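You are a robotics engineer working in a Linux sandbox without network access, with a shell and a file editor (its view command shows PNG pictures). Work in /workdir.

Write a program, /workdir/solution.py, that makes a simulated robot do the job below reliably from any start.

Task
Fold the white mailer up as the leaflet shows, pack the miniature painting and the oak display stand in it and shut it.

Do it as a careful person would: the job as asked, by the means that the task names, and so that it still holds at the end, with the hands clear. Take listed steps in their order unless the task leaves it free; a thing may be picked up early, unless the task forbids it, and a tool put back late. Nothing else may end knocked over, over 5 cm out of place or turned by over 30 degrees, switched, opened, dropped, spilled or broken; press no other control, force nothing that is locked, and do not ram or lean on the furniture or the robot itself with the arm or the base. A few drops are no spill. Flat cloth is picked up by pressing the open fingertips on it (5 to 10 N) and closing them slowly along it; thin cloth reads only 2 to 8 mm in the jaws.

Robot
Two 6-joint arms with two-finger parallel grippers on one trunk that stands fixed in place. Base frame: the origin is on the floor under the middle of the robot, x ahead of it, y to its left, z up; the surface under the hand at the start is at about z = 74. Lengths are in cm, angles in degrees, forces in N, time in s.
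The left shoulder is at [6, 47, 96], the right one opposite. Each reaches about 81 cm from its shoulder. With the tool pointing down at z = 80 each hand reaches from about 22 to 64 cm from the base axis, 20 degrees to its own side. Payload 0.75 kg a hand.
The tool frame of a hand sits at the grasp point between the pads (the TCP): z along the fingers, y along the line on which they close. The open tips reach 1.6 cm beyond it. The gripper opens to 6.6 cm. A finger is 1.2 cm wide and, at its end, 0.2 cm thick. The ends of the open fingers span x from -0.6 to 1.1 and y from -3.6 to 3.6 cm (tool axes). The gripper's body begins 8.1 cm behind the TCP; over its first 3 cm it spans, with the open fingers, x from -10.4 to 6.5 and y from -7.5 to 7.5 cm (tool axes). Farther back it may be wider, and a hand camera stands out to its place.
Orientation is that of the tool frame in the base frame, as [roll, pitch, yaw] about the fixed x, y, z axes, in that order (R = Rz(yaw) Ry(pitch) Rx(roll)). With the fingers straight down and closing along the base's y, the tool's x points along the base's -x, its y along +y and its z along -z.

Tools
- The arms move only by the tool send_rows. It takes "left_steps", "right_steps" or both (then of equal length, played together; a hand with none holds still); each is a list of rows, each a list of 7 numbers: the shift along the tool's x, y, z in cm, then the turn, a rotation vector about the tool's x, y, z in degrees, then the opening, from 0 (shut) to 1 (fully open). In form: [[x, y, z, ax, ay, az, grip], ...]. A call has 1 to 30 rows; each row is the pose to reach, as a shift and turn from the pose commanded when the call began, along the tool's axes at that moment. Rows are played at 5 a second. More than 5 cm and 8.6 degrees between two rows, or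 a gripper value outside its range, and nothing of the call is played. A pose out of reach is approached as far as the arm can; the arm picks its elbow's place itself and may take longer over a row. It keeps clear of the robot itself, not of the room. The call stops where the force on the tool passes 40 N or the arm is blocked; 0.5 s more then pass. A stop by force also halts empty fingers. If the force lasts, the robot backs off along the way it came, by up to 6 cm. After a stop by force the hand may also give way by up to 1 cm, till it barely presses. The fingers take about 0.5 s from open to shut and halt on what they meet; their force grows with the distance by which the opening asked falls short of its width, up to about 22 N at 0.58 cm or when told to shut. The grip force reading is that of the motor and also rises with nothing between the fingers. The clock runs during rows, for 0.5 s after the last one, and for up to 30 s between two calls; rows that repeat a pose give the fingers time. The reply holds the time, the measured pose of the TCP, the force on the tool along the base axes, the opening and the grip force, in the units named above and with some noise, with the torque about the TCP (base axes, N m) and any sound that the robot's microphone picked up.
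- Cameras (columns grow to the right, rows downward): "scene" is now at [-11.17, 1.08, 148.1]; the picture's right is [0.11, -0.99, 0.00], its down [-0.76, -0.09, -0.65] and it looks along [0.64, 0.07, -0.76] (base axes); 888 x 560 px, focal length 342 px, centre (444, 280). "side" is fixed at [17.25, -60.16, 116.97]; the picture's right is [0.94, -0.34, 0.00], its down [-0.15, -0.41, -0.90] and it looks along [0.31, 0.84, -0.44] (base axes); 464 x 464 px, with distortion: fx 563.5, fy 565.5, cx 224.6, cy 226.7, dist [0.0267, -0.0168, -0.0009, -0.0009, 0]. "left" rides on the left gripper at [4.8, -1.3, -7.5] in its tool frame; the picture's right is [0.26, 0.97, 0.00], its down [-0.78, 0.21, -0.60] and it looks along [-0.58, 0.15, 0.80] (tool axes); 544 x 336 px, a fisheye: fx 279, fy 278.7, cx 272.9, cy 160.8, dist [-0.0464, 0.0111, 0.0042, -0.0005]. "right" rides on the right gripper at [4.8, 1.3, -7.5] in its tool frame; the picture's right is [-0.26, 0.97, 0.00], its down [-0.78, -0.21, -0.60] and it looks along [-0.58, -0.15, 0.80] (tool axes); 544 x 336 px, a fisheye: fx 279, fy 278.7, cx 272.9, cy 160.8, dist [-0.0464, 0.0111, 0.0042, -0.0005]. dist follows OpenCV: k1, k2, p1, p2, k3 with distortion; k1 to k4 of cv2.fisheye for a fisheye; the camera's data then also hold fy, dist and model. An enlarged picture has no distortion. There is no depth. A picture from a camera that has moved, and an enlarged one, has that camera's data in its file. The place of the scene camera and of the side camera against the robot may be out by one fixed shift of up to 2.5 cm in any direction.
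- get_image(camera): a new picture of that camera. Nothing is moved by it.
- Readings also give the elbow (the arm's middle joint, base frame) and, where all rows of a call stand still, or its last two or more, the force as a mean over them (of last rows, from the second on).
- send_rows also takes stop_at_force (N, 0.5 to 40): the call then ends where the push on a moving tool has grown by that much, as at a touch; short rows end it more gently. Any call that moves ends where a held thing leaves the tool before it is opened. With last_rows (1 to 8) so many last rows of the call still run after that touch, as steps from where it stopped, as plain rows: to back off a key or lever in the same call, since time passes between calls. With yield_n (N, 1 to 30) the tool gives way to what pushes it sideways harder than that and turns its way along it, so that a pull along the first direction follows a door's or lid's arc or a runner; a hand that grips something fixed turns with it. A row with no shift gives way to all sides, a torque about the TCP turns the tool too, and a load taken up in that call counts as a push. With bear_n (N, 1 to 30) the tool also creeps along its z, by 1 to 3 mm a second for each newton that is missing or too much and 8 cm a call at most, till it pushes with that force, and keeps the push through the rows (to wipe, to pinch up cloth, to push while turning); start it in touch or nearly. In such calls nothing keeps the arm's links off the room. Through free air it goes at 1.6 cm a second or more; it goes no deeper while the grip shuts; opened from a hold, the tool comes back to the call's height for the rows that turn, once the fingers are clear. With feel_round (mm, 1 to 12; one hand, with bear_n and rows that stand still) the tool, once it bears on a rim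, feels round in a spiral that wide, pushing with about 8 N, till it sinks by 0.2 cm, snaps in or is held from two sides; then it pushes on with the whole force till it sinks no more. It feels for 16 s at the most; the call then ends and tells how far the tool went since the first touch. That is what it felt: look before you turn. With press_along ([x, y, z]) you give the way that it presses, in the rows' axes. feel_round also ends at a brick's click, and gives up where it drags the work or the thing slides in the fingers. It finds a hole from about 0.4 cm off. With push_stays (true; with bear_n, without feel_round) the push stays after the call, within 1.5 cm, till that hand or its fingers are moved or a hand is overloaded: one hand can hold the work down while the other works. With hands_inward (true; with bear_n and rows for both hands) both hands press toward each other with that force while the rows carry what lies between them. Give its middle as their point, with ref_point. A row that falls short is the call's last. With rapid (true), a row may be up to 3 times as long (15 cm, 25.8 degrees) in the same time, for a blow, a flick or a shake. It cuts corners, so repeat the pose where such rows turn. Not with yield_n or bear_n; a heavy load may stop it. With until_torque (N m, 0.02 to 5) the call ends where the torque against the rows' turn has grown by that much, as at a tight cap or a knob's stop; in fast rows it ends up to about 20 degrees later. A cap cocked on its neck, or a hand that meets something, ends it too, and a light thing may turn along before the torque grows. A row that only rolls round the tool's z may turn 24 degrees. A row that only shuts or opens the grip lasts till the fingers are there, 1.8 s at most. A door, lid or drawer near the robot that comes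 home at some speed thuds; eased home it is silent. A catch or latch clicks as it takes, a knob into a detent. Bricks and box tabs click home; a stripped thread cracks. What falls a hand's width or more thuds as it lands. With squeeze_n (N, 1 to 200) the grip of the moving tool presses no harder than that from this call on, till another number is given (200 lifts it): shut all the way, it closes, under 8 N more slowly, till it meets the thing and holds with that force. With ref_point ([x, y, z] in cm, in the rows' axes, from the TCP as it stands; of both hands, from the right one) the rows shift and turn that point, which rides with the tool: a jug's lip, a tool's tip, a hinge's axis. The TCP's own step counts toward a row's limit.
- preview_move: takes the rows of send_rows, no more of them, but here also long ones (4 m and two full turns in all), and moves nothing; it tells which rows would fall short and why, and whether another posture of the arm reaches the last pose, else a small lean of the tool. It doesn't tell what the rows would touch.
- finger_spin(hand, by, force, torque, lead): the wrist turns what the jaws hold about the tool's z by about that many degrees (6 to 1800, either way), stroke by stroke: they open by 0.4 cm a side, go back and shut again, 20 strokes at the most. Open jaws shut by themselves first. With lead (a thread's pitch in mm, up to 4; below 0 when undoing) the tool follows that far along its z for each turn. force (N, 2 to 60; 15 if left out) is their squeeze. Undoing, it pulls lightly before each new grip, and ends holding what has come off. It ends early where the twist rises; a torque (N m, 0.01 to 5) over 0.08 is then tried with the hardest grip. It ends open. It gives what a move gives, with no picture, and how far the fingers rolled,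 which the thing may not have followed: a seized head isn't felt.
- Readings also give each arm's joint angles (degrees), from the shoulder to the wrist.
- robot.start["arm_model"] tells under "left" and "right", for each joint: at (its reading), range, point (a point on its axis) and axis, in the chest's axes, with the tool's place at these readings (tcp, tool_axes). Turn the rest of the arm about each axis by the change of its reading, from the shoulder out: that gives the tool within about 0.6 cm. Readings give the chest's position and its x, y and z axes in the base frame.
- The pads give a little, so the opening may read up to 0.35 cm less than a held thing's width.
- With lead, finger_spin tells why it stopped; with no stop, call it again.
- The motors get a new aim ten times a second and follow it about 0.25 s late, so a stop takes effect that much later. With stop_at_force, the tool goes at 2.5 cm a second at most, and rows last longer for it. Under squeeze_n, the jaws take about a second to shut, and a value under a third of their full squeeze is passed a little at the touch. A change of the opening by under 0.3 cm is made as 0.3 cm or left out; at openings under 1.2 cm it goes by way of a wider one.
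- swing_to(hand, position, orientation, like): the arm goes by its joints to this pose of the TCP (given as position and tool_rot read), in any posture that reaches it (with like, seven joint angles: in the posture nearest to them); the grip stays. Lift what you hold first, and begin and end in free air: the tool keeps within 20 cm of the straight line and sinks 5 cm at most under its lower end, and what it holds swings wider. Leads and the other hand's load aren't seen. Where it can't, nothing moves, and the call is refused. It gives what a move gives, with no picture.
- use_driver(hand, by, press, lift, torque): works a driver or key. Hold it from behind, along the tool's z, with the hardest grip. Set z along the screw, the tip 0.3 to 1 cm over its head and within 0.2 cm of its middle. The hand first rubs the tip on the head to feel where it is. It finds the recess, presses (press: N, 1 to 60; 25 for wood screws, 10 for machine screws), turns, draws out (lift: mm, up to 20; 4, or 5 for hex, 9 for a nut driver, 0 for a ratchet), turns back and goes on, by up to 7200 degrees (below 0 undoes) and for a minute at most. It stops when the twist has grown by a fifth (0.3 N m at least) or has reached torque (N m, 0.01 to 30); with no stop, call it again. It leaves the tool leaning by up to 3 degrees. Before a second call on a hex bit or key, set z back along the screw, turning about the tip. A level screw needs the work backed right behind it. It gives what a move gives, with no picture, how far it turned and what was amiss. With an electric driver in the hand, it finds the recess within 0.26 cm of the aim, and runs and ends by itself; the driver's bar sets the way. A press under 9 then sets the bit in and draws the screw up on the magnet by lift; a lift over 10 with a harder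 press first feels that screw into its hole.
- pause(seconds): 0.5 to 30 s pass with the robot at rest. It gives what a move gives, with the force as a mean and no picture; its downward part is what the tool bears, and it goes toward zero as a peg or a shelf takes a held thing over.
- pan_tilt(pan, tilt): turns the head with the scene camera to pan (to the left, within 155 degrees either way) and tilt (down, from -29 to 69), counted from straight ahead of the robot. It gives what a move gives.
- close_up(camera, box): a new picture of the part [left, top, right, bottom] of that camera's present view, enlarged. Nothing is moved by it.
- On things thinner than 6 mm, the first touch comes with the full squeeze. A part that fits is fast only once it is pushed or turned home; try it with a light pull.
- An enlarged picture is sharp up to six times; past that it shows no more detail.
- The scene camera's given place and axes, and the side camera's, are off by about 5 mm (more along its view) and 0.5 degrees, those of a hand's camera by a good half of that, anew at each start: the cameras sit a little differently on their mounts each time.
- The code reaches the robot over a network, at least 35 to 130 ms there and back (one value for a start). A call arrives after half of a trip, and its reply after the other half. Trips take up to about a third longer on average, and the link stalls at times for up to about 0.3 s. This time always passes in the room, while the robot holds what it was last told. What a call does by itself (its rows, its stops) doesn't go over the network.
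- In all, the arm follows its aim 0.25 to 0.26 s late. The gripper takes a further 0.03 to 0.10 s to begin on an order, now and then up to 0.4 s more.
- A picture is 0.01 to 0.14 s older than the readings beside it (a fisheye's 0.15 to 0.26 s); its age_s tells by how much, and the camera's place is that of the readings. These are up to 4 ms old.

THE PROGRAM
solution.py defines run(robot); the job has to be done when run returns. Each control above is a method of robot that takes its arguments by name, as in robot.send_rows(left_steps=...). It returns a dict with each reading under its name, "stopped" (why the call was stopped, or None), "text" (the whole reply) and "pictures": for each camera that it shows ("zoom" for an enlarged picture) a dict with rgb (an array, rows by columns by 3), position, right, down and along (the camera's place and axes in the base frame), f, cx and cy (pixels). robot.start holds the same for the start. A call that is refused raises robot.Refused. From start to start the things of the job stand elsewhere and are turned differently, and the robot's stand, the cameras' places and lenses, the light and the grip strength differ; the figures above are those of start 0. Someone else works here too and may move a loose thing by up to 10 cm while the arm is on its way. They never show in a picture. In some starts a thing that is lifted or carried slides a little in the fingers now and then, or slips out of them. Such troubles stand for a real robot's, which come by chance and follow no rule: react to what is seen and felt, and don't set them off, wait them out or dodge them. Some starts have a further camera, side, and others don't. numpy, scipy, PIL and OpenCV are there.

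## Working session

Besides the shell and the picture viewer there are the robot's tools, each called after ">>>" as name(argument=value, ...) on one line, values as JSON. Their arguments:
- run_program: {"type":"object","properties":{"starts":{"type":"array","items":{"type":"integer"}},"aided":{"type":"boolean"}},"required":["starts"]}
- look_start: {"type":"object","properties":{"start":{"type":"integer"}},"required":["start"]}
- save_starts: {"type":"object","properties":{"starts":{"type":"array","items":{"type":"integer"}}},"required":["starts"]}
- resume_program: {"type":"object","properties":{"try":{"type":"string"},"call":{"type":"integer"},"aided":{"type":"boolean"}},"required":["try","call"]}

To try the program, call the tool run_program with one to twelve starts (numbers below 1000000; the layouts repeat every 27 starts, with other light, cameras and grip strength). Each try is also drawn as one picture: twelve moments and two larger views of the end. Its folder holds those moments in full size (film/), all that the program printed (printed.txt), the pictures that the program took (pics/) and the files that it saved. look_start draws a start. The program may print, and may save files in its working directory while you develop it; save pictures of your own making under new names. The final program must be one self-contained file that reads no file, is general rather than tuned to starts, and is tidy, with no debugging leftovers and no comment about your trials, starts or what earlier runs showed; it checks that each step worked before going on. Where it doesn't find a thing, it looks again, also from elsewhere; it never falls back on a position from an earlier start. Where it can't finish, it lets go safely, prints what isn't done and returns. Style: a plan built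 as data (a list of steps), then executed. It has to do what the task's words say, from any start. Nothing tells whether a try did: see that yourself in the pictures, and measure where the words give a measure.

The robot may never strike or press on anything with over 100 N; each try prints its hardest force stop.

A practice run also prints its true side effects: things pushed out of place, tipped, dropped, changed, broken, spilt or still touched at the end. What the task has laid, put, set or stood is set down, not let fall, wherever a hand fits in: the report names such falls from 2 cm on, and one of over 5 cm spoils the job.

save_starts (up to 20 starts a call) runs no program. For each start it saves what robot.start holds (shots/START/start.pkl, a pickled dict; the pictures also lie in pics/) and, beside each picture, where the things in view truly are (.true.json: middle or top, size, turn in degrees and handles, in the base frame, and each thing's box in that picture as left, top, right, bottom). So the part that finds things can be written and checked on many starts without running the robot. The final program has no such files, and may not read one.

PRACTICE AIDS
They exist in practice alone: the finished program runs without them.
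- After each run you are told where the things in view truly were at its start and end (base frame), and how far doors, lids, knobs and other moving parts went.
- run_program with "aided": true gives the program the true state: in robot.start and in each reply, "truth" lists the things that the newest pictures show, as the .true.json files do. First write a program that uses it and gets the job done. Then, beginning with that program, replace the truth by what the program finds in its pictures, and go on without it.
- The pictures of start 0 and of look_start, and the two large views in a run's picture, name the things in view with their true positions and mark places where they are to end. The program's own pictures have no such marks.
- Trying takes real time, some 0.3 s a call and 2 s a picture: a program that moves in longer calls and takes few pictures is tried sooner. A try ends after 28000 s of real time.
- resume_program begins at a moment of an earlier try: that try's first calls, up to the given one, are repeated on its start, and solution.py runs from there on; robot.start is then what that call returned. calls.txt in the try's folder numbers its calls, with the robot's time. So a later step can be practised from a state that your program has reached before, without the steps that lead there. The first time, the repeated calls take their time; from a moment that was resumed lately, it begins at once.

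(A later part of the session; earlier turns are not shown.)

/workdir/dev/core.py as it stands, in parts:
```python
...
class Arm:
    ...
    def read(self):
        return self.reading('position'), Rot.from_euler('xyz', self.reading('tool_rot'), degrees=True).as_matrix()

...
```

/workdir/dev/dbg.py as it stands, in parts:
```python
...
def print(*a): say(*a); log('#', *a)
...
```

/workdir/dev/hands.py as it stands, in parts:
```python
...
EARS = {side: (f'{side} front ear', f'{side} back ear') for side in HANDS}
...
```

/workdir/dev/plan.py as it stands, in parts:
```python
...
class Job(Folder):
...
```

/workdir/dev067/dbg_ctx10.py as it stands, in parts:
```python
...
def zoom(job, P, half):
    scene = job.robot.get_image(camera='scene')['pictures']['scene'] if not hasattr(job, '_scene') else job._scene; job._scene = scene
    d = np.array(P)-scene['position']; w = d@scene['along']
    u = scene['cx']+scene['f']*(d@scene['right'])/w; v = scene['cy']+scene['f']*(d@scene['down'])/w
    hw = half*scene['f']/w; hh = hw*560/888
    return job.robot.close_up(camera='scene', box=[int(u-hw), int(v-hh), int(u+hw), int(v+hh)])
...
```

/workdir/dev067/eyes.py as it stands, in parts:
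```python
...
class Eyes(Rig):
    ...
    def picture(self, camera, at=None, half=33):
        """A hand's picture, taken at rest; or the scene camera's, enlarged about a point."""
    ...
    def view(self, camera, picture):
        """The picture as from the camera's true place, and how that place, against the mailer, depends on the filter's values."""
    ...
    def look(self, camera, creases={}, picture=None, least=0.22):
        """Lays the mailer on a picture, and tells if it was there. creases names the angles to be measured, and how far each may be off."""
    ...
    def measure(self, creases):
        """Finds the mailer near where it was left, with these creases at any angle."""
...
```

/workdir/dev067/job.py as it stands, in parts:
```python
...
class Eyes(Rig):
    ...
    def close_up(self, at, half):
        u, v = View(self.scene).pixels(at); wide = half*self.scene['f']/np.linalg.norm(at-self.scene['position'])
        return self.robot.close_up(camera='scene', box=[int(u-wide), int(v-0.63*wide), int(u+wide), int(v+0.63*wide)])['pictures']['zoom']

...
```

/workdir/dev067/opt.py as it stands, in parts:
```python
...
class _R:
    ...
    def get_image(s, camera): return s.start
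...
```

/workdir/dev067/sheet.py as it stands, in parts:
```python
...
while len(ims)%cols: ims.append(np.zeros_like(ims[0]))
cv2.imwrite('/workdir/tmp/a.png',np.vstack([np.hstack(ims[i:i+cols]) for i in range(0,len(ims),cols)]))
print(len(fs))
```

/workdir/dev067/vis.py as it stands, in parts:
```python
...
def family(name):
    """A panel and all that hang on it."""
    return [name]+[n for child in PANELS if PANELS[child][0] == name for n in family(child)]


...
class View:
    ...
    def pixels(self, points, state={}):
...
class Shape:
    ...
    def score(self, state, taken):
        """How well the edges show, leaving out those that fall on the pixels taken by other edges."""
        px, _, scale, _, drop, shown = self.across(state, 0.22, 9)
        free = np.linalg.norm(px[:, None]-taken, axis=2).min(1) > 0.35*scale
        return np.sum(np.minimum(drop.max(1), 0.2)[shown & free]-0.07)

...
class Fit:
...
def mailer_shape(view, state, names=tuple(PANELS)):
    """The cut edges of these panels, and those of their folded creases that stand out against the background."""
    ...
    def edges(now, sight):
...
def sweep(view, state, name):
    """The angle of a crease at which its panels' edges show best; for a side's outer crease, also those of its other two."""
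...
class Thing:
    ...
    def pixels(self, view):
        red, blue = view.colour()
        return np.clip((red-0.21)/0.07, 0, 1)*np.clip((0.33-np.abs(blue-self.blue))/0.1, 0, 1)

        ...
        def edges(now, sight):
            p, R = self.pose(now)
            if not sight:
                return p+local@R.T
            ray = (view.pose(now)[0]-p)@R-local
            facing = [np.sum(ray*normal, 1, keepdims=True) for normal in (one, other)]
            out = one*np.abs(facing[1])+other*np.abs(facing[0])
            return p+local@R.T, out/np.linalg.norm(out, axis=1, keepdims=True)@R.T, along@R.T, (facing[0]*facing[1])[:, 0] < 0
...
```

```bash
cd /workdir && ls runs/068_start200/; tail -42 runs/068_start200/log.txt | cut -c1-260
```

```text
calls.txt
ckpt.pkl
film
film.png
log.txt
pics
printed.txt
shots.pkl
solution.py
1280 hold_box:2 r 9.01,-2.19,9.96 m-0.0,-0.2,0.0 gap3.5 g0 F15,-10,2 
  look#100 right NO 30 0.62 err 0.15,0.03,-0.02,-0.01,0.05,-0.01 at 37.90,4.57,-86.51 off 0.3,0.2,0.5
  look#101 scene ok 163 0.84 err 0.01,-0.01,0.00,0.01,-0.00,-0.06 at 37.90,4.57,-86.45 off 0.3,0.2,0.6
1282 hold_box:4 r 8.99,-2.44,3.56 m-0.0,0.0,0.0 gap3.5 g0 F-5,2,6 
1284 grip:2 r 8.97,-2.33,3.67 m0.0,-0.1,-0.1 gap0.87 g20 F14,-8,3 box 37.7,4.7,-87 painting 37.9,8.3,75.2,1 stand 39.2,1.9,75.2,2
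1286 hold_box:6 r 8.98,-2.35,3.62 m-0.0,-0.0,-0.0 gap0.87 g20 F-12,6,7 
1290 fold_wing:10 l -14.71,3.98,12.15 o12.15 m-0.0,0.1,-0.0 gap2.36 g0 F-1,5,6 
1291 fold_wing:11 l -11.11,2.40,12.28 o12.27 m0.1,0.1,-0.1 gap3.94 g0 F-7,-13,5 
1294 fold_wing:13 l -8.54,1.63,12.19 o12.19 m-0.0,-0.0,-0.0 gap4.85 g0 F-8,-10,5 LW=94
1296 fold_wing:13 l -5.98,2.34,12.20 o12.19 m0.1,-0.0,-0.0 gap3.52 g0 F-9,-11,4 LW=130
1297 fold_wing:13 l -4.60,4.03,12.21 o12.22 m0.0,-0.1,-0.1 gap1.65 g1 F-11,-13,4 LW=161
  wait box 37.7,4.5,-87 painting 37.9,8.1,75.3,1 stand 39.2,1.7,75.2,2
1317 fold_wing:17 l -14.41,6.26,14.23 o14.27 m-0.2,0.0,-0.1 gap6.56 g0 F6,13,-8 LW=97
1318 free_box:1 r 9.06,-2.40,3.71 m-0.1,-0.0,-0.1 gap3.47 g0 F1,-0,-0 
1319 free_box:2 r 9.04,-2.37,9.71 m-0.1,-0.0,0.3 gap3.47 g0 F2,-1,-9 
1324 aside:3 l -26.40,-0.05,19.12 m-0.1,-0.2,-0.1 gap6.56 g0 F5,14,3 | r 31.33,-3.87,19.06 m0.1,0.0,-0.1 gap6.56 g0 F-7,15,-2 
  look#102 scene ok 179 0.82 err 0.01,0.01,-0.00,0.00,0.00,-0.02 at 37.93,4.65,-87.04 off 0.2,0.1,-0.0 f=89/90 b=92/90 lid=-3/-1 tuck=50/48 LW=100/97
== 24 shut the lid t=1326
1330 press_side:6 r 15.01,0.94,10.07 m-0.0,0.1,-0.1 gap0.0 g24 F7,-13,3 
  look#103 right ok 53 0.50 err -0.35,0.00,0.04,0.19,-0.48,-1.16 at 38.00,4.62,-86.12 off 0.3,0.1,0.9 lid=-3/-1 tuck=48/48 LW=99/97 RW=104/96
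1333 press_side:8 r 9.02,0.89,6.92 m0.0,0.1,0.1 gap0.0 g23 F9,-12,5 
1334 press_side:9 r 8.94,0.89,6.22 m0.1,0.1,0.1 gap0.0 g23 F2,-6,12 
1340 shut:4 l -4.40,8.80,19.14 o22.18 m-0.1,0.2,-0.3 gap5.07 g0 F-9,-15,1 box 37.7,4.3,-87
1342 shut:6 l -1.55,4.11,14.30 o17.39 m0.1,-0.1,-0.4 gap5.1 g1 F-0,6,7 b=91 lid=11 tuck=75
1344 shut:6 l -1.44,1.49,13.41 o14.18 m-0.1,0.1,-0.4 gap4.33 g1 F5,11,-2 lid=30 tuck=94
1346 shut:6 l -1.30,-0.33,12.26 o11.44 m-0.2,0.2,-0.5 gap3.64 g1 F-0,2,5 lid=44 tuck=110
1348 shut:6 l -1.28,-1.62,10.70 o9.12 m-0.2,0.3,-0.4 gap3.38 g5 F4,4,7 lid=58 tuck=115
1349 shut:6 l -1.25,-1.91,10.10 o8.19 m-0.3,0.3,-0.4 gap3.54 g3 F5,4,8 lid=62
1351 shut:6 l -1.26,-2.29,9.21 o6.94 m-0.2,0.3,-0.3 gap3.72 g4 F5,3,7 lid=69 tuck=111
1353 shut:9 l -1.36,-2.10,8.90 o7.27 m-0.1,0.0,-0.2 gap4.15 g1 F-3,-4,-5 box 37.7,4.3,-88 lid=72 Rin=99 tuck=102
1354 shut:9 l -1.50,-2.05,8.55 o7.67 m0.0,-0.1,-0.1 gap5.02 g0 F-4,-2,-6 lid=74
1355 shut:9 l -1.44,-2.35,7.98 o7.38 m-0.1,0.1,0.1 gap6.6 g0 F-5,-1,-5 lid=78 tuck=99
1356 shut:9 l -1.38,-2.70,6.97 o6.38 m-0.1,0.2,0.0 gap6.6 g0 F4,4,7 lid=86 tuck=93
1357 shut:9 l -1.43,-2.77,6.21 o5.62 m-0.1,0.2,-0.1 gap6.6 g0 F-7,-7,12 lid=91 tuck=88
1358 shut:9 l -1.40,-2.55,6.21 o5.61 m-0.1,0.0,-0.1 gap6.6 g0 F-9,-5,13 
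  wait 
1375 rise:2 l -1.58,-2.47,14.03 o13.45 m0.1,-0.1,-0.0 gap6.6 g0 F-3,-0,-9 
1377 leave:2 r 15.98,0.92,10.14 m0.1,0.1,0.2 gap0.0 g23 F-8,14,-8 
1381 aside:3 l -26.40,-0.21,19.07 m-0.0,0.0,-0.1 gap6.6 g0 F0,-1,-10 | r 31.50,-4.19,19.02 m-0.1,0.1,-0.0 gap6.56 g0 F-5,12,-4 
  look#104 scene ok 186 0.89 err -0.01,-0.01,0.00,0.00,0.00,-0.05 at 38.00,4.53,-87.42 off 0.3,0.2,0.6 f=89/89 b=93/91 lid=93/91
# All done.
end x=38 y=4 yaw=-88 tilt=0 RbE=90 RW=96 Rout=90 Rtop=81 Rin=98 b=91 lid=91 RfE=90 tuck=88 f=89 Lin=100 Ltop=80 LbE=90 LW=97 LfE=90 Lout=90
```

```bash
cd /workdir && for d in runs/06[2-8]_start*; do [ -f $d/log.txt ] && grep -q "== 24 shut\|== 2[0-9] shut" $d/log.txt && { echo -n "$d: "; sed -n '/shut the lid t=/,$p' $d/log.txt | grep "shut:[69]\|  !" | sed 's/box [^ ]* //; s/painting [^ ]* //; s/stand [^ ]* //' | awk '{ if ($1=="!") printf "[!] "; else { s=""; for(i=1;i<=NF;i++) if ($i ~ /^(lid|tuck)=/) s=s" "$i; g=""; for(i=1;i<=NF;i++) if ($i ~ /^g[0-9]/) g=$i; gsub("lid=","L",s); gsub("tuck=","T",s); printf "%s%s| ", g, s } }'; echo; }; done | cut -c1-260
```

```text
runs/063_start3: g1 L12 T76| g1 L30 T94| g2 L46 T108| g4 L58 T114| g4 L64| g2 L70 T109| g0 L72 T102| g1| g0 L78 T99| g0 L82 T96| g0| g0| 
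runs/065_start1: g1 L11 T70| g1 L29 T93| g1 L44 T110| g2 L57 T112| g2 L62| g6 L69 T109| g0 L71 T102| g1| g0 L76| g0 L85 T94| g0 L91 T88| g0| 
runs/065_start10: g1 L11 T72| g1 L28 T97| g1 L42 T111| g2 L57 T113| g2 L61| g5 L67| g0 L71 T103| g0| g0 L76 T101| g0 L85 T94| g0 L91 T88| g0| 
runs/065_start13: g0 L12 T78| g1 L29 T96| g2 L44 T114| g4 L56 T120| g4 L61| g4 L68 T115| g1 L72 T102| g1 L75| g0 L77 T100| g0 L86 T93| g0 L91 T88| g0| 
runs/065_start15: g0 L11 T76| g1 L30 T94| g2 L45 T109| [!] g5 L57 T114| g4 L62| g3 L69 T111| g0 L71 T102| g0 L75| g0 L79 T98| g0 L86 T93| g0 L91 T88| g0| 
runs/065_start16: g1 L12 T72| g0 L30 T92| g2 L42 T110| g4 L55 T115| g4 L61| g3 L67 T110| g1 L71 T103| g0 L74| g1 L78 T99| g0 L84 T95| g0 L91 T88| g1| 
runs/065_start2: g0 L12 T75| g1 L28 T96| g1 L45 T111| g3 L56 T117| g6 L60 T124| g4 L67 T117| g0 L71 T102| g0 L74| g0 L78 T100| g1 L84 T95| g0 L91 T88| g0| 
runs/065_start9: g1 L14 T79| g1 L29 T93| g2 L43 T111| g2 L57 T114| g4 L62| g4 L69 T112| g0 L72 T102| g1| g0 L76 T100| g0 L86 T93| g0 L91 T88| g0| 
runs/067_start119: g0 L12 T75| g1 L30 T94| g4 L45 T111| g2 L58| g2 L63| g1 L71 T106| g1 L73 T102| g0 L76| g0 L79 T99| g0 L86 T93| g0 L91 T88| g0| 
runs/067_start120: g1 L14 T82| g1 L33 T92| g1 L47 T108| g2 L59 T112| g2 L64| g0 L70 T107| g1 L74 T101| g1 L77| g0 L80 T98| g0 L86 T94| g0 L91 T88| g0| 
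runs/067_start153: g1 L12 T79| g1 L31 T93| g2 L46 T110| g2 L60 T112| g1 L65| g4 L72 T110| g1 T102| g0 L75| g0 L78 T99| g0 L88 T91| g0 L91 T88| g0| 
runs/067_start182: g1 L13 T76| g1 L31 T93| g2 L47 T108| g3 L61| g1 L65| g3 L72| g1 L74 T101| g2| g0 L79 T98| g0 L88 T91| g0 L91 T88| g0| 
runs/067_start30: g1 L11 T77| g2 L27 T97| g4 L42 T114| g3 L57| g2 L62| g4 L68 T113| g1 L71 T103| g1| g0 L76 T101| g0 L85 T94| g0 L91 T88| g0| 
runs/067_start58: g0 L11 T74| g1 L29 T95| g2 L46 T107| g3 L58 T114| g4 L63| g4 L70 T111| g1 L73 T102| g0| g1 L77 T100| g0 L86 T93| g0 L91 T88| g0| 
runs/067_start59: g1 L15 T75| g1 L32 T94| g2 L48 T109| [!] g3 L61 T111| g2 L64| g2 L71 T104| g1 L74 T101| g0| g0 L80 T98| g0 L87 T92| g0 L91 T88| g0| 
runs/067_start87: g0 L13 T79| g1 L31 T92| g2 L45 T109| g5 L58 T113| g4 L62| g1 L71 T107| g1 L73 T102| g1 L76| g0 L80 T98| g0 L85 T94| g0 L91 T88| g1| 
runs/067_start88: g1 L14 T76| g1 L31 T93| g1 L47 T108| g5 L57 T114| g3 L61| g3 L69 T110| g0 L70 T103| g0 L74 T101| g0 L78 T99| g0 L85 T94| g0 L91 T88| g0| 
runs/068_start152: g0 L12 T75| g0 L31 T94| g1 L46 T106| g4 L58 T114| g4 L62| g3 L70 T109| g1 L74 T101| g0| g0 L78 T99| g0 L87 T93| g0 L91 T88| g0| 
runs/068_start181: g1 L12 T77| g1 L32 T93| g2 L45 T111| g1 L60| g2 L65| g4 L70 T109| g0 L73 T102| g0 L76| g1 L79 T98| g0 L88 T92| g0 L91 T88| g0| 
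runs/068_start200: g1 L11 T75| g1 L30 T94| g1 L44 T110| g5 L58 T115| g3 L62| g4 L69 T111| g1 L72 T102| g0 L74| g0 L78 T99| g0 L86 T93| g0 L91 T88| g0| 
runs/068_start213: g0 L13 T73| g1 L30 T93| g1 L46 T107| g1 L59 T110| g1 L64 T109| g1 L71| g1 L73 T102| g1 L75| g0 L80 T98| g0 L85 T94| g0 L91 T88| g0| 
runs/068_start27: g1 L14 T71| g1 L32 T91| g2 L49 T109| g1 L60| g2 L64 T106| g3 L69 T104| g1 L74 T101| g0| g0 L79 T99| g0 L84 T95| g0 L91 T88| g0| 
runs/068_start274: g0 L12 T81| g1 L30 T95| [!] g3 L44 T113| [!] g3 L59| g3 L64| g4 L70 T110| g1 L73 T102| g1 L75| g0 L79 T98| g0 L88 T91| g0 L91 T88| g0| 
runs/068_start305: g1 L12 T66| g1 L29 T93| g1 L44 T109| g1 L55 T113| g2 L59| g2 L65| g1 L68 T103| g1| g0 L72| g0 L81 T97| g0 L88 T92| g0| 
runs/068_start58: g1 L13 T76| g1 L30 T95| g2 L46 T107| g2 L58 T111| g2 L63| g2 L70 T107| g1 L74 T101| g0 L76| g0 L80 T98| g0 L87 T92| g0 L91 T88| g0| 
runs/068_start59: g1 L11 T75| g1 L32 T91| g1 L46 T106| g3 L59 T112| g3 L63| g3 L70 T107| g0 L73 T102| g0 L75| g0 L79 T99| g0 L86 T93| g0 L91 T88| g0| 
runs/068_start8: g0 L11 T72| g0 L28 T97| g2 L43 T110| g2 L56 T114| g2 L61| g4 L67 T112| g0 L71 T103| g0 L74| g0 L78 T99| g0 L84 T95| g0 L91 T88| g0| 
runs/068_start88: g0 L12 T74| g0 L28 T94| [!] g3 L43 T108| g3 L58 T112| g7 L64 T123| g2 L68 T109| g0 L72 T102| g0 L74| g0 L78 T100| g0 L86 T94| g1 L91 T88| g1| 
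```

View /workdir/runs/071_start496/pics/678_right.png

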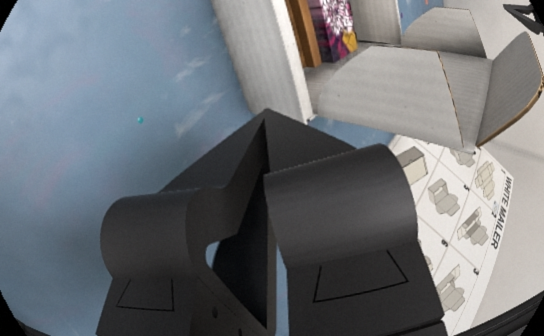

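View /workdir/runs/071_start496/pics/673_zoom.png

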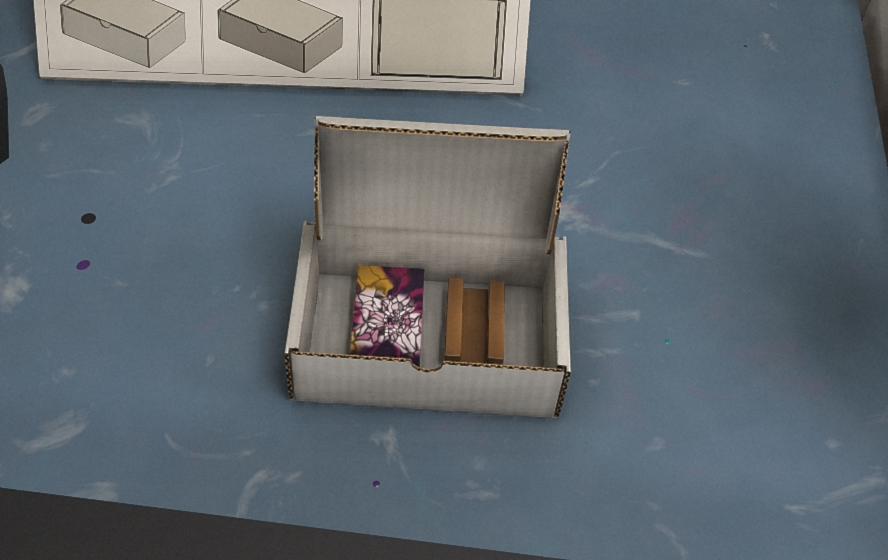

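```bash
cd /workdir && cp solution.py tmp/final071.py && cat > solution.py <<'E'
def run(robot):
    for r in (robot.start, robot.get_image(camera='scene')):
        for t in r.get('truth', []):
            if any(k in t['name'] for k in ('lid', 'tuck', 'front wall', 'back wall', 'painting')) or t['name'] == 'white mailer':
                print(t['name'], t.get('now'), t.get('centre'), t.get('yaw'))
    print({k: v for k, v in robot.start.items() if k.startswith('left_')})
    robot.close_up(camera='scene', box=[400, 200, 640, 352])
    robot.get_image(camera='left')
    robot.get_image(camera='right')
E
cat runs/071_start496/pics/715_zoom.json
```

```text
{"position": [-11.53, 1.3, 147.68], "right": [0.1413, -0.99, 0.0], "down": [-0.781, -0.1115, -0.6145], "along": [0.6083, 0.0869, -0.7889], "f": 1199.1, "cx": 369.0, "cy": 272.8, "age_s": 0.034}
```

>>> resume_program(try="071_start496", call=630, aided=true)

```text
start 496: the program ran to its end; ended at 1287 s after 4 calls; force stops 0; side effects: mailer lid is still touched; mailer flap is still touched; mailer right roll is still touched; picture: runs/072_start496/film.png
truly, at the start (base frame, cm): white mailer middle [30.6, 15.4, 74.1], turned -78.0 degrees; miniature painting middle [52.3, 40.7, 74.9], turned 147.0 degrees; white mailer inside top [31.0, 15.5, 74.3], turned -78.0 degrees; oak display stand middle [42.1, -11.6, 74.8], turned -146.0 degrees; white mailer left back ear middle [36.5, 28.4, 74.1], turned to 0.0 degrees (shut 90.0, open 0.0); white mailer left wall top middle [27.4, 30.7, 74.1], turned to 0.0 degrees (shut 90.0, open 0.0); white mailer left inner wall middle [26.7, 33.8, 74.1], turned to 0.0 degrees (shut 90.0, open 0.0); white mailer left outer wall middle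 [28.1, 27.4, 74.1], turned to -0.0 degrees (shut 90.0, open 0.0); white mailer left lid wing middle [45.2, 29.1, 74.1], turned to 0.0 degrees (shut 90.0, open 0.0); white mailer right front ear middle [24.7, 2.4, 74.1], turned to -0.0 degrees (shut 90.0, open 0.0); white mailer right wall top middle [33.8, 0.2, 74.1], turned to 0.0 degrees (shut 90.0, open 0.0); white mailer right outer wall middle [33.1, 3.4, 74.1], turned to -0.0 degrees (shut 90.0, open 0.0); white mailer right inner wall middle [34.5, -3.0, 74.1], turned to 0.0 degrees (shut 90.0, open 0.0); white mailer left front ear middle [19.9, 24.9, 74.1], turned to -0.0 degrees (shut 90.0, open 0.0); white mailer back wall middle [39.0, 17.2, 74.1], turned to -0.0 degrees (shut 90.0, open 0.0); white mailer right back ear middle [41.3, 5.9, 74.1], turned to 0.0 degrees (shut 90.0, open 0.0)
truly, at the end (base frame, cm): white mailer middle [38.3, 2.8, 74.1], turned -87.0 degrees; miniature painting middle [38.4, 5.8, 75.2], turned 3.0 degrees; white mailer inside top [38.7, 2.9, 74.3], turned -87.0 degrees; oak display stand middle [39.6, -0.6, 75.1], turned 3.0 degrees; white mailer right wall top middle [38.8, -6.2, 80.1], turned to 79.6 degrees (shut 90.0, open 0.0); white mailer right lid wing middle [38.4, -5.1, 81.1], turned to 96.1 degrees (shut 90.0, open 0.0); white mailer tuck flap middle [33.5, 2.6, 83.2], turned to 101.3 degrees (shut 90.0, open 0.0); white mailer right outer wall middle [38.8, -6.5, 77.1], turned to 89.6 degrees (shut 90.0, open 0.0); white mailer right inner wall middle [38.8, -5.8, 77.3], turned to 99.6 degrees (shut 90.0, open 0.0); white mailer right back ear middle [41.9, -6.0, 76.9], turned to 89.5 degrees (shut 90.0, open 0.0); white mailer lid middle [39.1, 2.9, 82.9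], turned to 57.7 degrees (shut 90.0, open 0.0); white mailer right front ear middle [35.6, -6.3, 77.0], turned to 89.5 degrees (shut 90.0, open 0.0); white mailer left lid wing middle [37.4, 10.8, 81.1], turned to 95.1 degrees (shut 90.0, open 0.0); white mailer front wall middle [32.6, 2.5, 77.1], turned to 89.6 degrees (shut 90.0, open 0.0); white mailer left wall top middle [37.8, 11.8, 80.1], turned to 79.3 degrees (shut 90.0, open 0.0); white mailer left front ear middle [34.6, 11.7, 77.0], turned to 89.5 degrees (shut 90.0, open 0.0)
truly, parts that move: white mailer left back ear turns from 90 (shut) to 0 (open) degrees: 0 at the start, -7.6 to 139.2 on the way, 89.5 at the end; white mailer left wall top turns from 90 (shut) to 0 (open) degrees: 0 at the start, -0.1 to 93 on the way, 79.3 at the end; white mailer left inner wall turns from 90 (shut) to 0 (open) degrees: 0 at the start, 0 to 108.3 on the way, 99.9 at the end; white mailer left outer wall turns from 90 (shut) to 0 (open) degrees: -0 at the start, -0.1 to 90.4 on the way, 89.6 at the end; white mailer left lid wing turns from 90 (shut) to 0 (open) degrees: 0 at the start, -23.3 to 159 on the way, 95.1 at the end; white mailer right front ear turns from 90 (shut) to 0 (open) degrees: -0 at the start, -6.7 to 143.7 on the way, 89.5 at the end; white mailer right wall top turns from 90 (shut) to 0 (open) degrees: 0 at the start, -0.2 to 98 on the way, 79.6 at the end; white mailer right outer wall turns from 90 (shut) to 0 (open) degrees: -0 at the start, -0.1 to 90.4 on the way, 89.6 at the end
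white mailer None [38.3, 2.8, 74.1] -87.0
miniature painting None [38.4, 5.8, 75.2] 3.0
white mailer right lid wing 96.1 [38.4, -5.1, 81.1] None
white mailer tuck flap 101.6 [33.5, 2.6, 83.3] None
white mailer lid 57.6 [39.1, 2.9, 82.9] None
white mailer left lid wing 95.1 [37.4, 10.8, 81.1] None
white mailer front wall 89.6 [32.6, 2.5, 77.1] None
white mailer None [38.3, 2.8, 74.1] -87.0
miniature painting None [38.4, 5.8, 75.2] 3.0
white mailer right lid wing 96.1 [38.4, -5.1, 81.1] None
white mailer tuck flap 101.5 [33.5, 2.6, 83.3] None
white mailer lid 57.6 [39.1, 2.9, 82.9] None
white mailer left lid wing 95.1 [37.4, 10.8, 81.1] None
white mailer front wall 89.6 [32.6, 2.5, 77.1] None
{'left_position': [33.53, 5.2, 84.47], 'left_tool_rot': [-138.3, -50.0, -122.1], 'left_contact_force': [1.7, -2.2, 8.0], 'left_torque': [0.07, 0.0, -0.06], 'left_finger_gap': 3.65, 'left_gripper_force': 2.6, 'left_joint angles': [48.3, 26.6, 0.0, 123.8, 141.5, 35.8, -8.7], 'left_elbow': [18.52, 33.0, 120.12]}
```

```bash
cd /workdir && cp tmp/final071.py solution.py
```

```text
(no output)
```

```bash
cd /workdir && cat > tmp/lidtest.py <<'E'
import sys, glob, json, numpy as np, time
from PIL import Image
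src=''.join(open(f'/workdir/dev/{f}.py').read() for f in ('core','vis','eyes','hands','fold','plan'))
import types; M=types.ModuleType('M'); sys.modules['M']=M; exec(src, M.__dict__)
ENDS={328:(37.6,5.0,-89),356:(37.1,3.3,-87),384:(37.9,5.1,-88),412:(38.2,3.8,-89),440:(37.8,4.6,-89),468:(38.3,4.0,-87),496:(38.9,2.9,-88),524:(37.3,3.3,-90),552:(38.3,3.4,-91),580:(38.9,4.2,-87),609:(38.2,3.8,-86)}
def load(f):
    p=json.load(open(f[:-3]+'json')); p['rgb']=np.array(Image.open(f)); return p
class R:
    start={f'{h}_{k}':v for h in ('left','right') for k,v in {'position':[35.29,35.66*(1 if h=='left' else -1),98.98],'tool_rot':[179.8,-0.6,179.9],'finger_gap':6.6,'joint angles':[21.1,-6.4,0,110.9,0.1,76.1,20.9]}.items()}
def job_for(s):
    job=M.Job(R); fs=sorted(glob.glob(f'/workdir/runs/071_start{s}/pics/*zoom.png'))
    st=dict(zip(M.PLACE,ENDS[s]),front=89.5,back=91,lid=-1,tuck=48)
    for h in M.HANDS:
        st.update(zip(M.family(f'{h} outer'),M.LOCKED)); st.update(dict.fromkeys(M.EARS[h],90)); st[f'{h} wing']=96
    job.state=st; job.picture=lambda *a: load(fs[-2]); job.doubt[:3,:3]=np.eye(3)*0.2**2
    job.look('scene',{'lid':3,'tuck':5},load(fs[-2])); job.look('scene',{'lid':3,'tuck':5},load(fs[-2]))
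    job.picture=lambda *a: load(fs[-1]); job.state.update(lid=90,tuck=90)
    return job
if __name__=='__main__':
  for s in ENDS:
    job=job_for(s); t=time.time(); ok=job.measure(sys.argv[1:] or ['lid'])
    print(s,ok,{k:round(job.state[k],1) for k in ('x','y','yaw','front','back','lid','tuck')},round(time.time()-t,1))
E
python3 tmp/lidtest.py
python3 - <<'E'
import sys; sys.path.insert(0,'/workdir/tmp')
from lidtest import *
np.set_printoptions(precision=1,suppress=True,linewidth=200)
for s in (496,328,609):
    job=job_for(s); job.measure(['lid']); st=job.state; view=job.view('scene',job.picture())[0]
    others,*_,shown=M.mailer_shape(view,st,[n for n in M.PANELS if n not in M.family('lid')]).edges(st,True); taken=view.pixels(others[shown])
    print(s); lids=np.arange(36,94,3.); print('   ',lids)
    for tuck in (30,40,50,60,70,80,90,100):
        print(tuck,np.array([M.mailer_shape(view,{**st,'lid':l,'tuck':tuck},M.family('lid')).score({**st,'lid':l,'tuck':tuck},taken) for l in lids]))
E
```

```text
328 True {'x': np.float64(37.7), 'y': np.float64(4.6), 'yaw': np.float64(-89.3), 'front': np.float64(89.1), 'back': np.float64(92.0), 'lid': np.float64(91.6), 'tuck': 90} 0.8
356 True {'x': np.float64(36.6), 'y': np.float64(3.5), 'yaw': np.float64(-85.1), 'front': np.float64(89.1), 'back': np.float64(92.9), 'lid': np.float64(91.3), 'tuck': 90} 0.7
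384 True {'x': np.float64(38.0), 'y': np.float64(5.1), 'yaw': np.float64(-87.9), 'front': np.float64(89.0), 'back': np.float64(92.8), 'lid': np.float64(92.6), 'tuck': 90} 0.7
412 True {'x': np.float64(38.2), 'y': np.float64(3.8), 'yaw': np.float64(-89.1), 'front': np.float64(89.1), 'back': np.float64(92.8), 'lid': np.float64(92.3), 'tuck': 90} 0.7
440 True {'x': np.float64(38.0), 'y': np.float64(4.6), 'yaw': np.float64(-89.3), 'front': np.float64(88.0), 'back': np.float64(93.7), 'lid': np.float64(91.7), 'tuck': 90} 0.8
468 True {'x': np.float64(38.4), 'y': np.float64(4.0), 'yaw': np.float64(-87.3), 'front': np.float64(89.0), 'back': np.float64(92.8), 'lid': np.float64(92.4), 'tuck': 90} 0.8
496 True {'x': np.float64(39.9), 'y': np.float64(3.0), 'yaw': np.float64(-89.3), 'front': np.float64(90.9), 'back': np.float64(92.2), 'lid': np.float64(90.6), 'tuck': 90} 0.8
524 True {'x': np.float64(37.3), 'y': np.float64(3.3), 'yaw': np.float64(-90.0), 'front': np.float64(89.0), 'back': np.float64(90.9), 'lid': np.float64(88.7), 'tuck': 90} 0.7
552 True {'x': np.float64(38.3), 'y': np.float64(3.4), 'yaw': np.float64(-90.8), 'front': np.float64(89.1), 'back': np.float64(91.3), 'lid': np.float64(89.3), 'tuck': 90} 0.8
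580 True {'x': np.float64(38.9), 'y': np.float64(4.2), 'yaw': np.float64(-87.3), 'front': np.float64(89.1), 'back': np.float64(92.7), 'lid': np.float64(92.4), 'tuck': 90} 0.8
609 True {'x': np.float64(38.2), 'y': np.float64(3.8), 'yaw': np.float64(-86.1), 'front': np.float64(89.4), 'back': np.float64(92.4), 'lid': np.float64(92.3), 'tuck': 90} 0.8
496
    [36. 39. 42. 45. 48. 51. 54. 57. 60. 63. 66. 69. 72. 75. 78. 81. 84. 87. 90. 93.]
30 [-1.7 -0.1 -1.2  1.9  2.   2.3  3.3  6.3  3.4  3.1  3.   3.1  4.3  4.2  4.9  4.6  3.7  4.   4.1  3.5]
40 [-2.3  0.4 -1.5  1.6  1.8  2.5  8.4  4.5  3.1  3.3  4.5  4.5  4.2  2.6  3.1  2.8  2.2  2.3  4.1  3.5]
50 [-1.8 -0.1 -1.7  1.7  2.   7.9  4.5  4.5  4.5  4.5  4.5  4.6  4.3  2.6  3.3  2.8  2.2  2.3  4.   3.7]
60 [-1.9 -0.2 -1.5  2.   3.9  4.4  4.6  4.7  4.7  4.6  4.6  4.7  4.5  4.4  3.5  3.   2.3  2.2  3.9  3.4]
70 [-1.7  0.4  0.3  3.9  4.2  4.5  4.7  4.7  4.7  4.6  4.6  4.7  4.5  4.5  5.5  3.3  2.6  2.6  4.1  3.7]
80 [0.  1.8 0.3 3.9 4.2 4.5 4.7 4.7 4.7 4.6 4.6 4.7 4.5 4.5 5.4 5.1 4.7 5.1 4.9 4.4]
90 [0.  1.7 0.3 3.9 4.2 4.5 4.7 4.7 4.7 4.6 4.6 4.7 4.5 4.5 5.4 5.1 4.7 4.7 7.1 6. ]
100 [-0.1  1.7  0.4  4.   4.4  4.7  4.9  4.8  4.7  4.5  4.6  4.7  4.5  4.5  5.4  5.1  4.7  4.7  6.4  6. ]
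328
    [36. 39. 42. 45. 48. 51. 54. 57. 60. 63. 66. 69. 72. 75. 78. 81. 84. 87. 90. 93.]
30 [-0.3  3.1  3.5  5.1  2.8  2.7  2.4  6.8  4.4  3.1  3.3  3.7  4.3  3.9  6.8  6.9  6.6  6.3  6.2  6.1]
40 [1.3 1.1 4.8 3.  2.2 2.3 3.9 4.8 3.2 3.4 4.6 4.6 4.3 2.5 5.1 5.2 4.7 4.1 6.3 5.8]
50 [0.2 0.6 3.9 2.3 2.1 3.2 4.8 4.2 4.4 4.3 4.6 4.7 4.4 2.5 5.1 5.2 4.8 4.2 6.2 6. ]
60 [-1.3  2.3  2.7  2.4  4.   4.2  4.3  4.3  4.5  4.5  4.7  4.7  4.4  3.5  5.   5.1  4.9  4.4  6.6  6.1]
70 [0.  1.8 4.5 4.1 4.  4.2 4.4 4.4 4.6 4.6 4.8 4.8 4.4 4.3 6.6 5.  4.7 4.3 6.4 6.2]
80 [0.2 1.8 4.5 4.1 4.  4.2 4.4 4.4 4.6 4.6 4.8 4.8 4.4 4.3 6.9 6.9 6.7 6.5 6.8 6.4]
90 [0.2 1.9 4.5 4.1 4.  4.2 4.4 4.4 4.6 4.6 4.8 4.8 4.4 4.3 6.9 6.8 6.7 6.2 8.9 8.1]
100 [0.4 2.  4.7 4.3 4.3 4.5 4.7 4.7 4.7 4.6 4.8 4.8 4.4 4.3 6.9 6.8 6.7 6.2 8.3 8.1]
609
    [36. 39. 42. 45. 48. 51. 54. 57. 60. 63. 66. 69. 72. 75. 78. 81. 84. 87. 90. 93.]
30 [0.3 2.3 3.4 4.6 2.5 2.6 2.7 4.9 3.3 3.  3.2 4.  4.4 2.8 6.6 6.3 6.3 6.2 5.8 5.8]
40 [1.  0.5 5.  2.4 2.1 2.1 6.8 4.2 3.2 3.2 4.6 4.7 4.4 2.5 5.  4.6 4.4 3.2 5.4 5.7]
50 [-0.8  1.6  3.   1.9  2.1  3.7  4.5  4.2  4.5  4.5  4.7  4.7  4.4  2.5  4.9  4.6  4.3  3.1  5.5  5.7]
60 [-1.4  1.6  2.4  2.1  3.9  3.9  4.3  4.3  4.5  4.5  4.7  4.7  4.4  2.7  5.1  4.6  4.4  3.2  5.6  5.7]
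70 [0.4 1.3 4.  3.7 3.9 3.9 4.3 4.3 4.5 4.5 4.7 4.7 4.4 4.4 5.6 4.8 4.5 3.4 5.6 5.9]
80 [0.2 1.4 4.2 3.9 4.  4.  4.4 4.4 4.6 4.6 4.8 4.8 4.6 4.4 7.1 6.8 6.7 6.5 6.2 6.6]
90 [0.2 1.4 4.2 3.9 4.  4.  4.4 4.4 4.6 4.6 4.8 4.8 4.6 4.5 7.1 6.8 6.7 5.6 8.8 8.2]
100 [0.4 1.6 4.4 4.  4.3 4.1 4.5 4.5 4.7 4.7 4.8 4.8 4.6 4.5 7.1 6.8 6.7 5.6 7.9 8.2]
```

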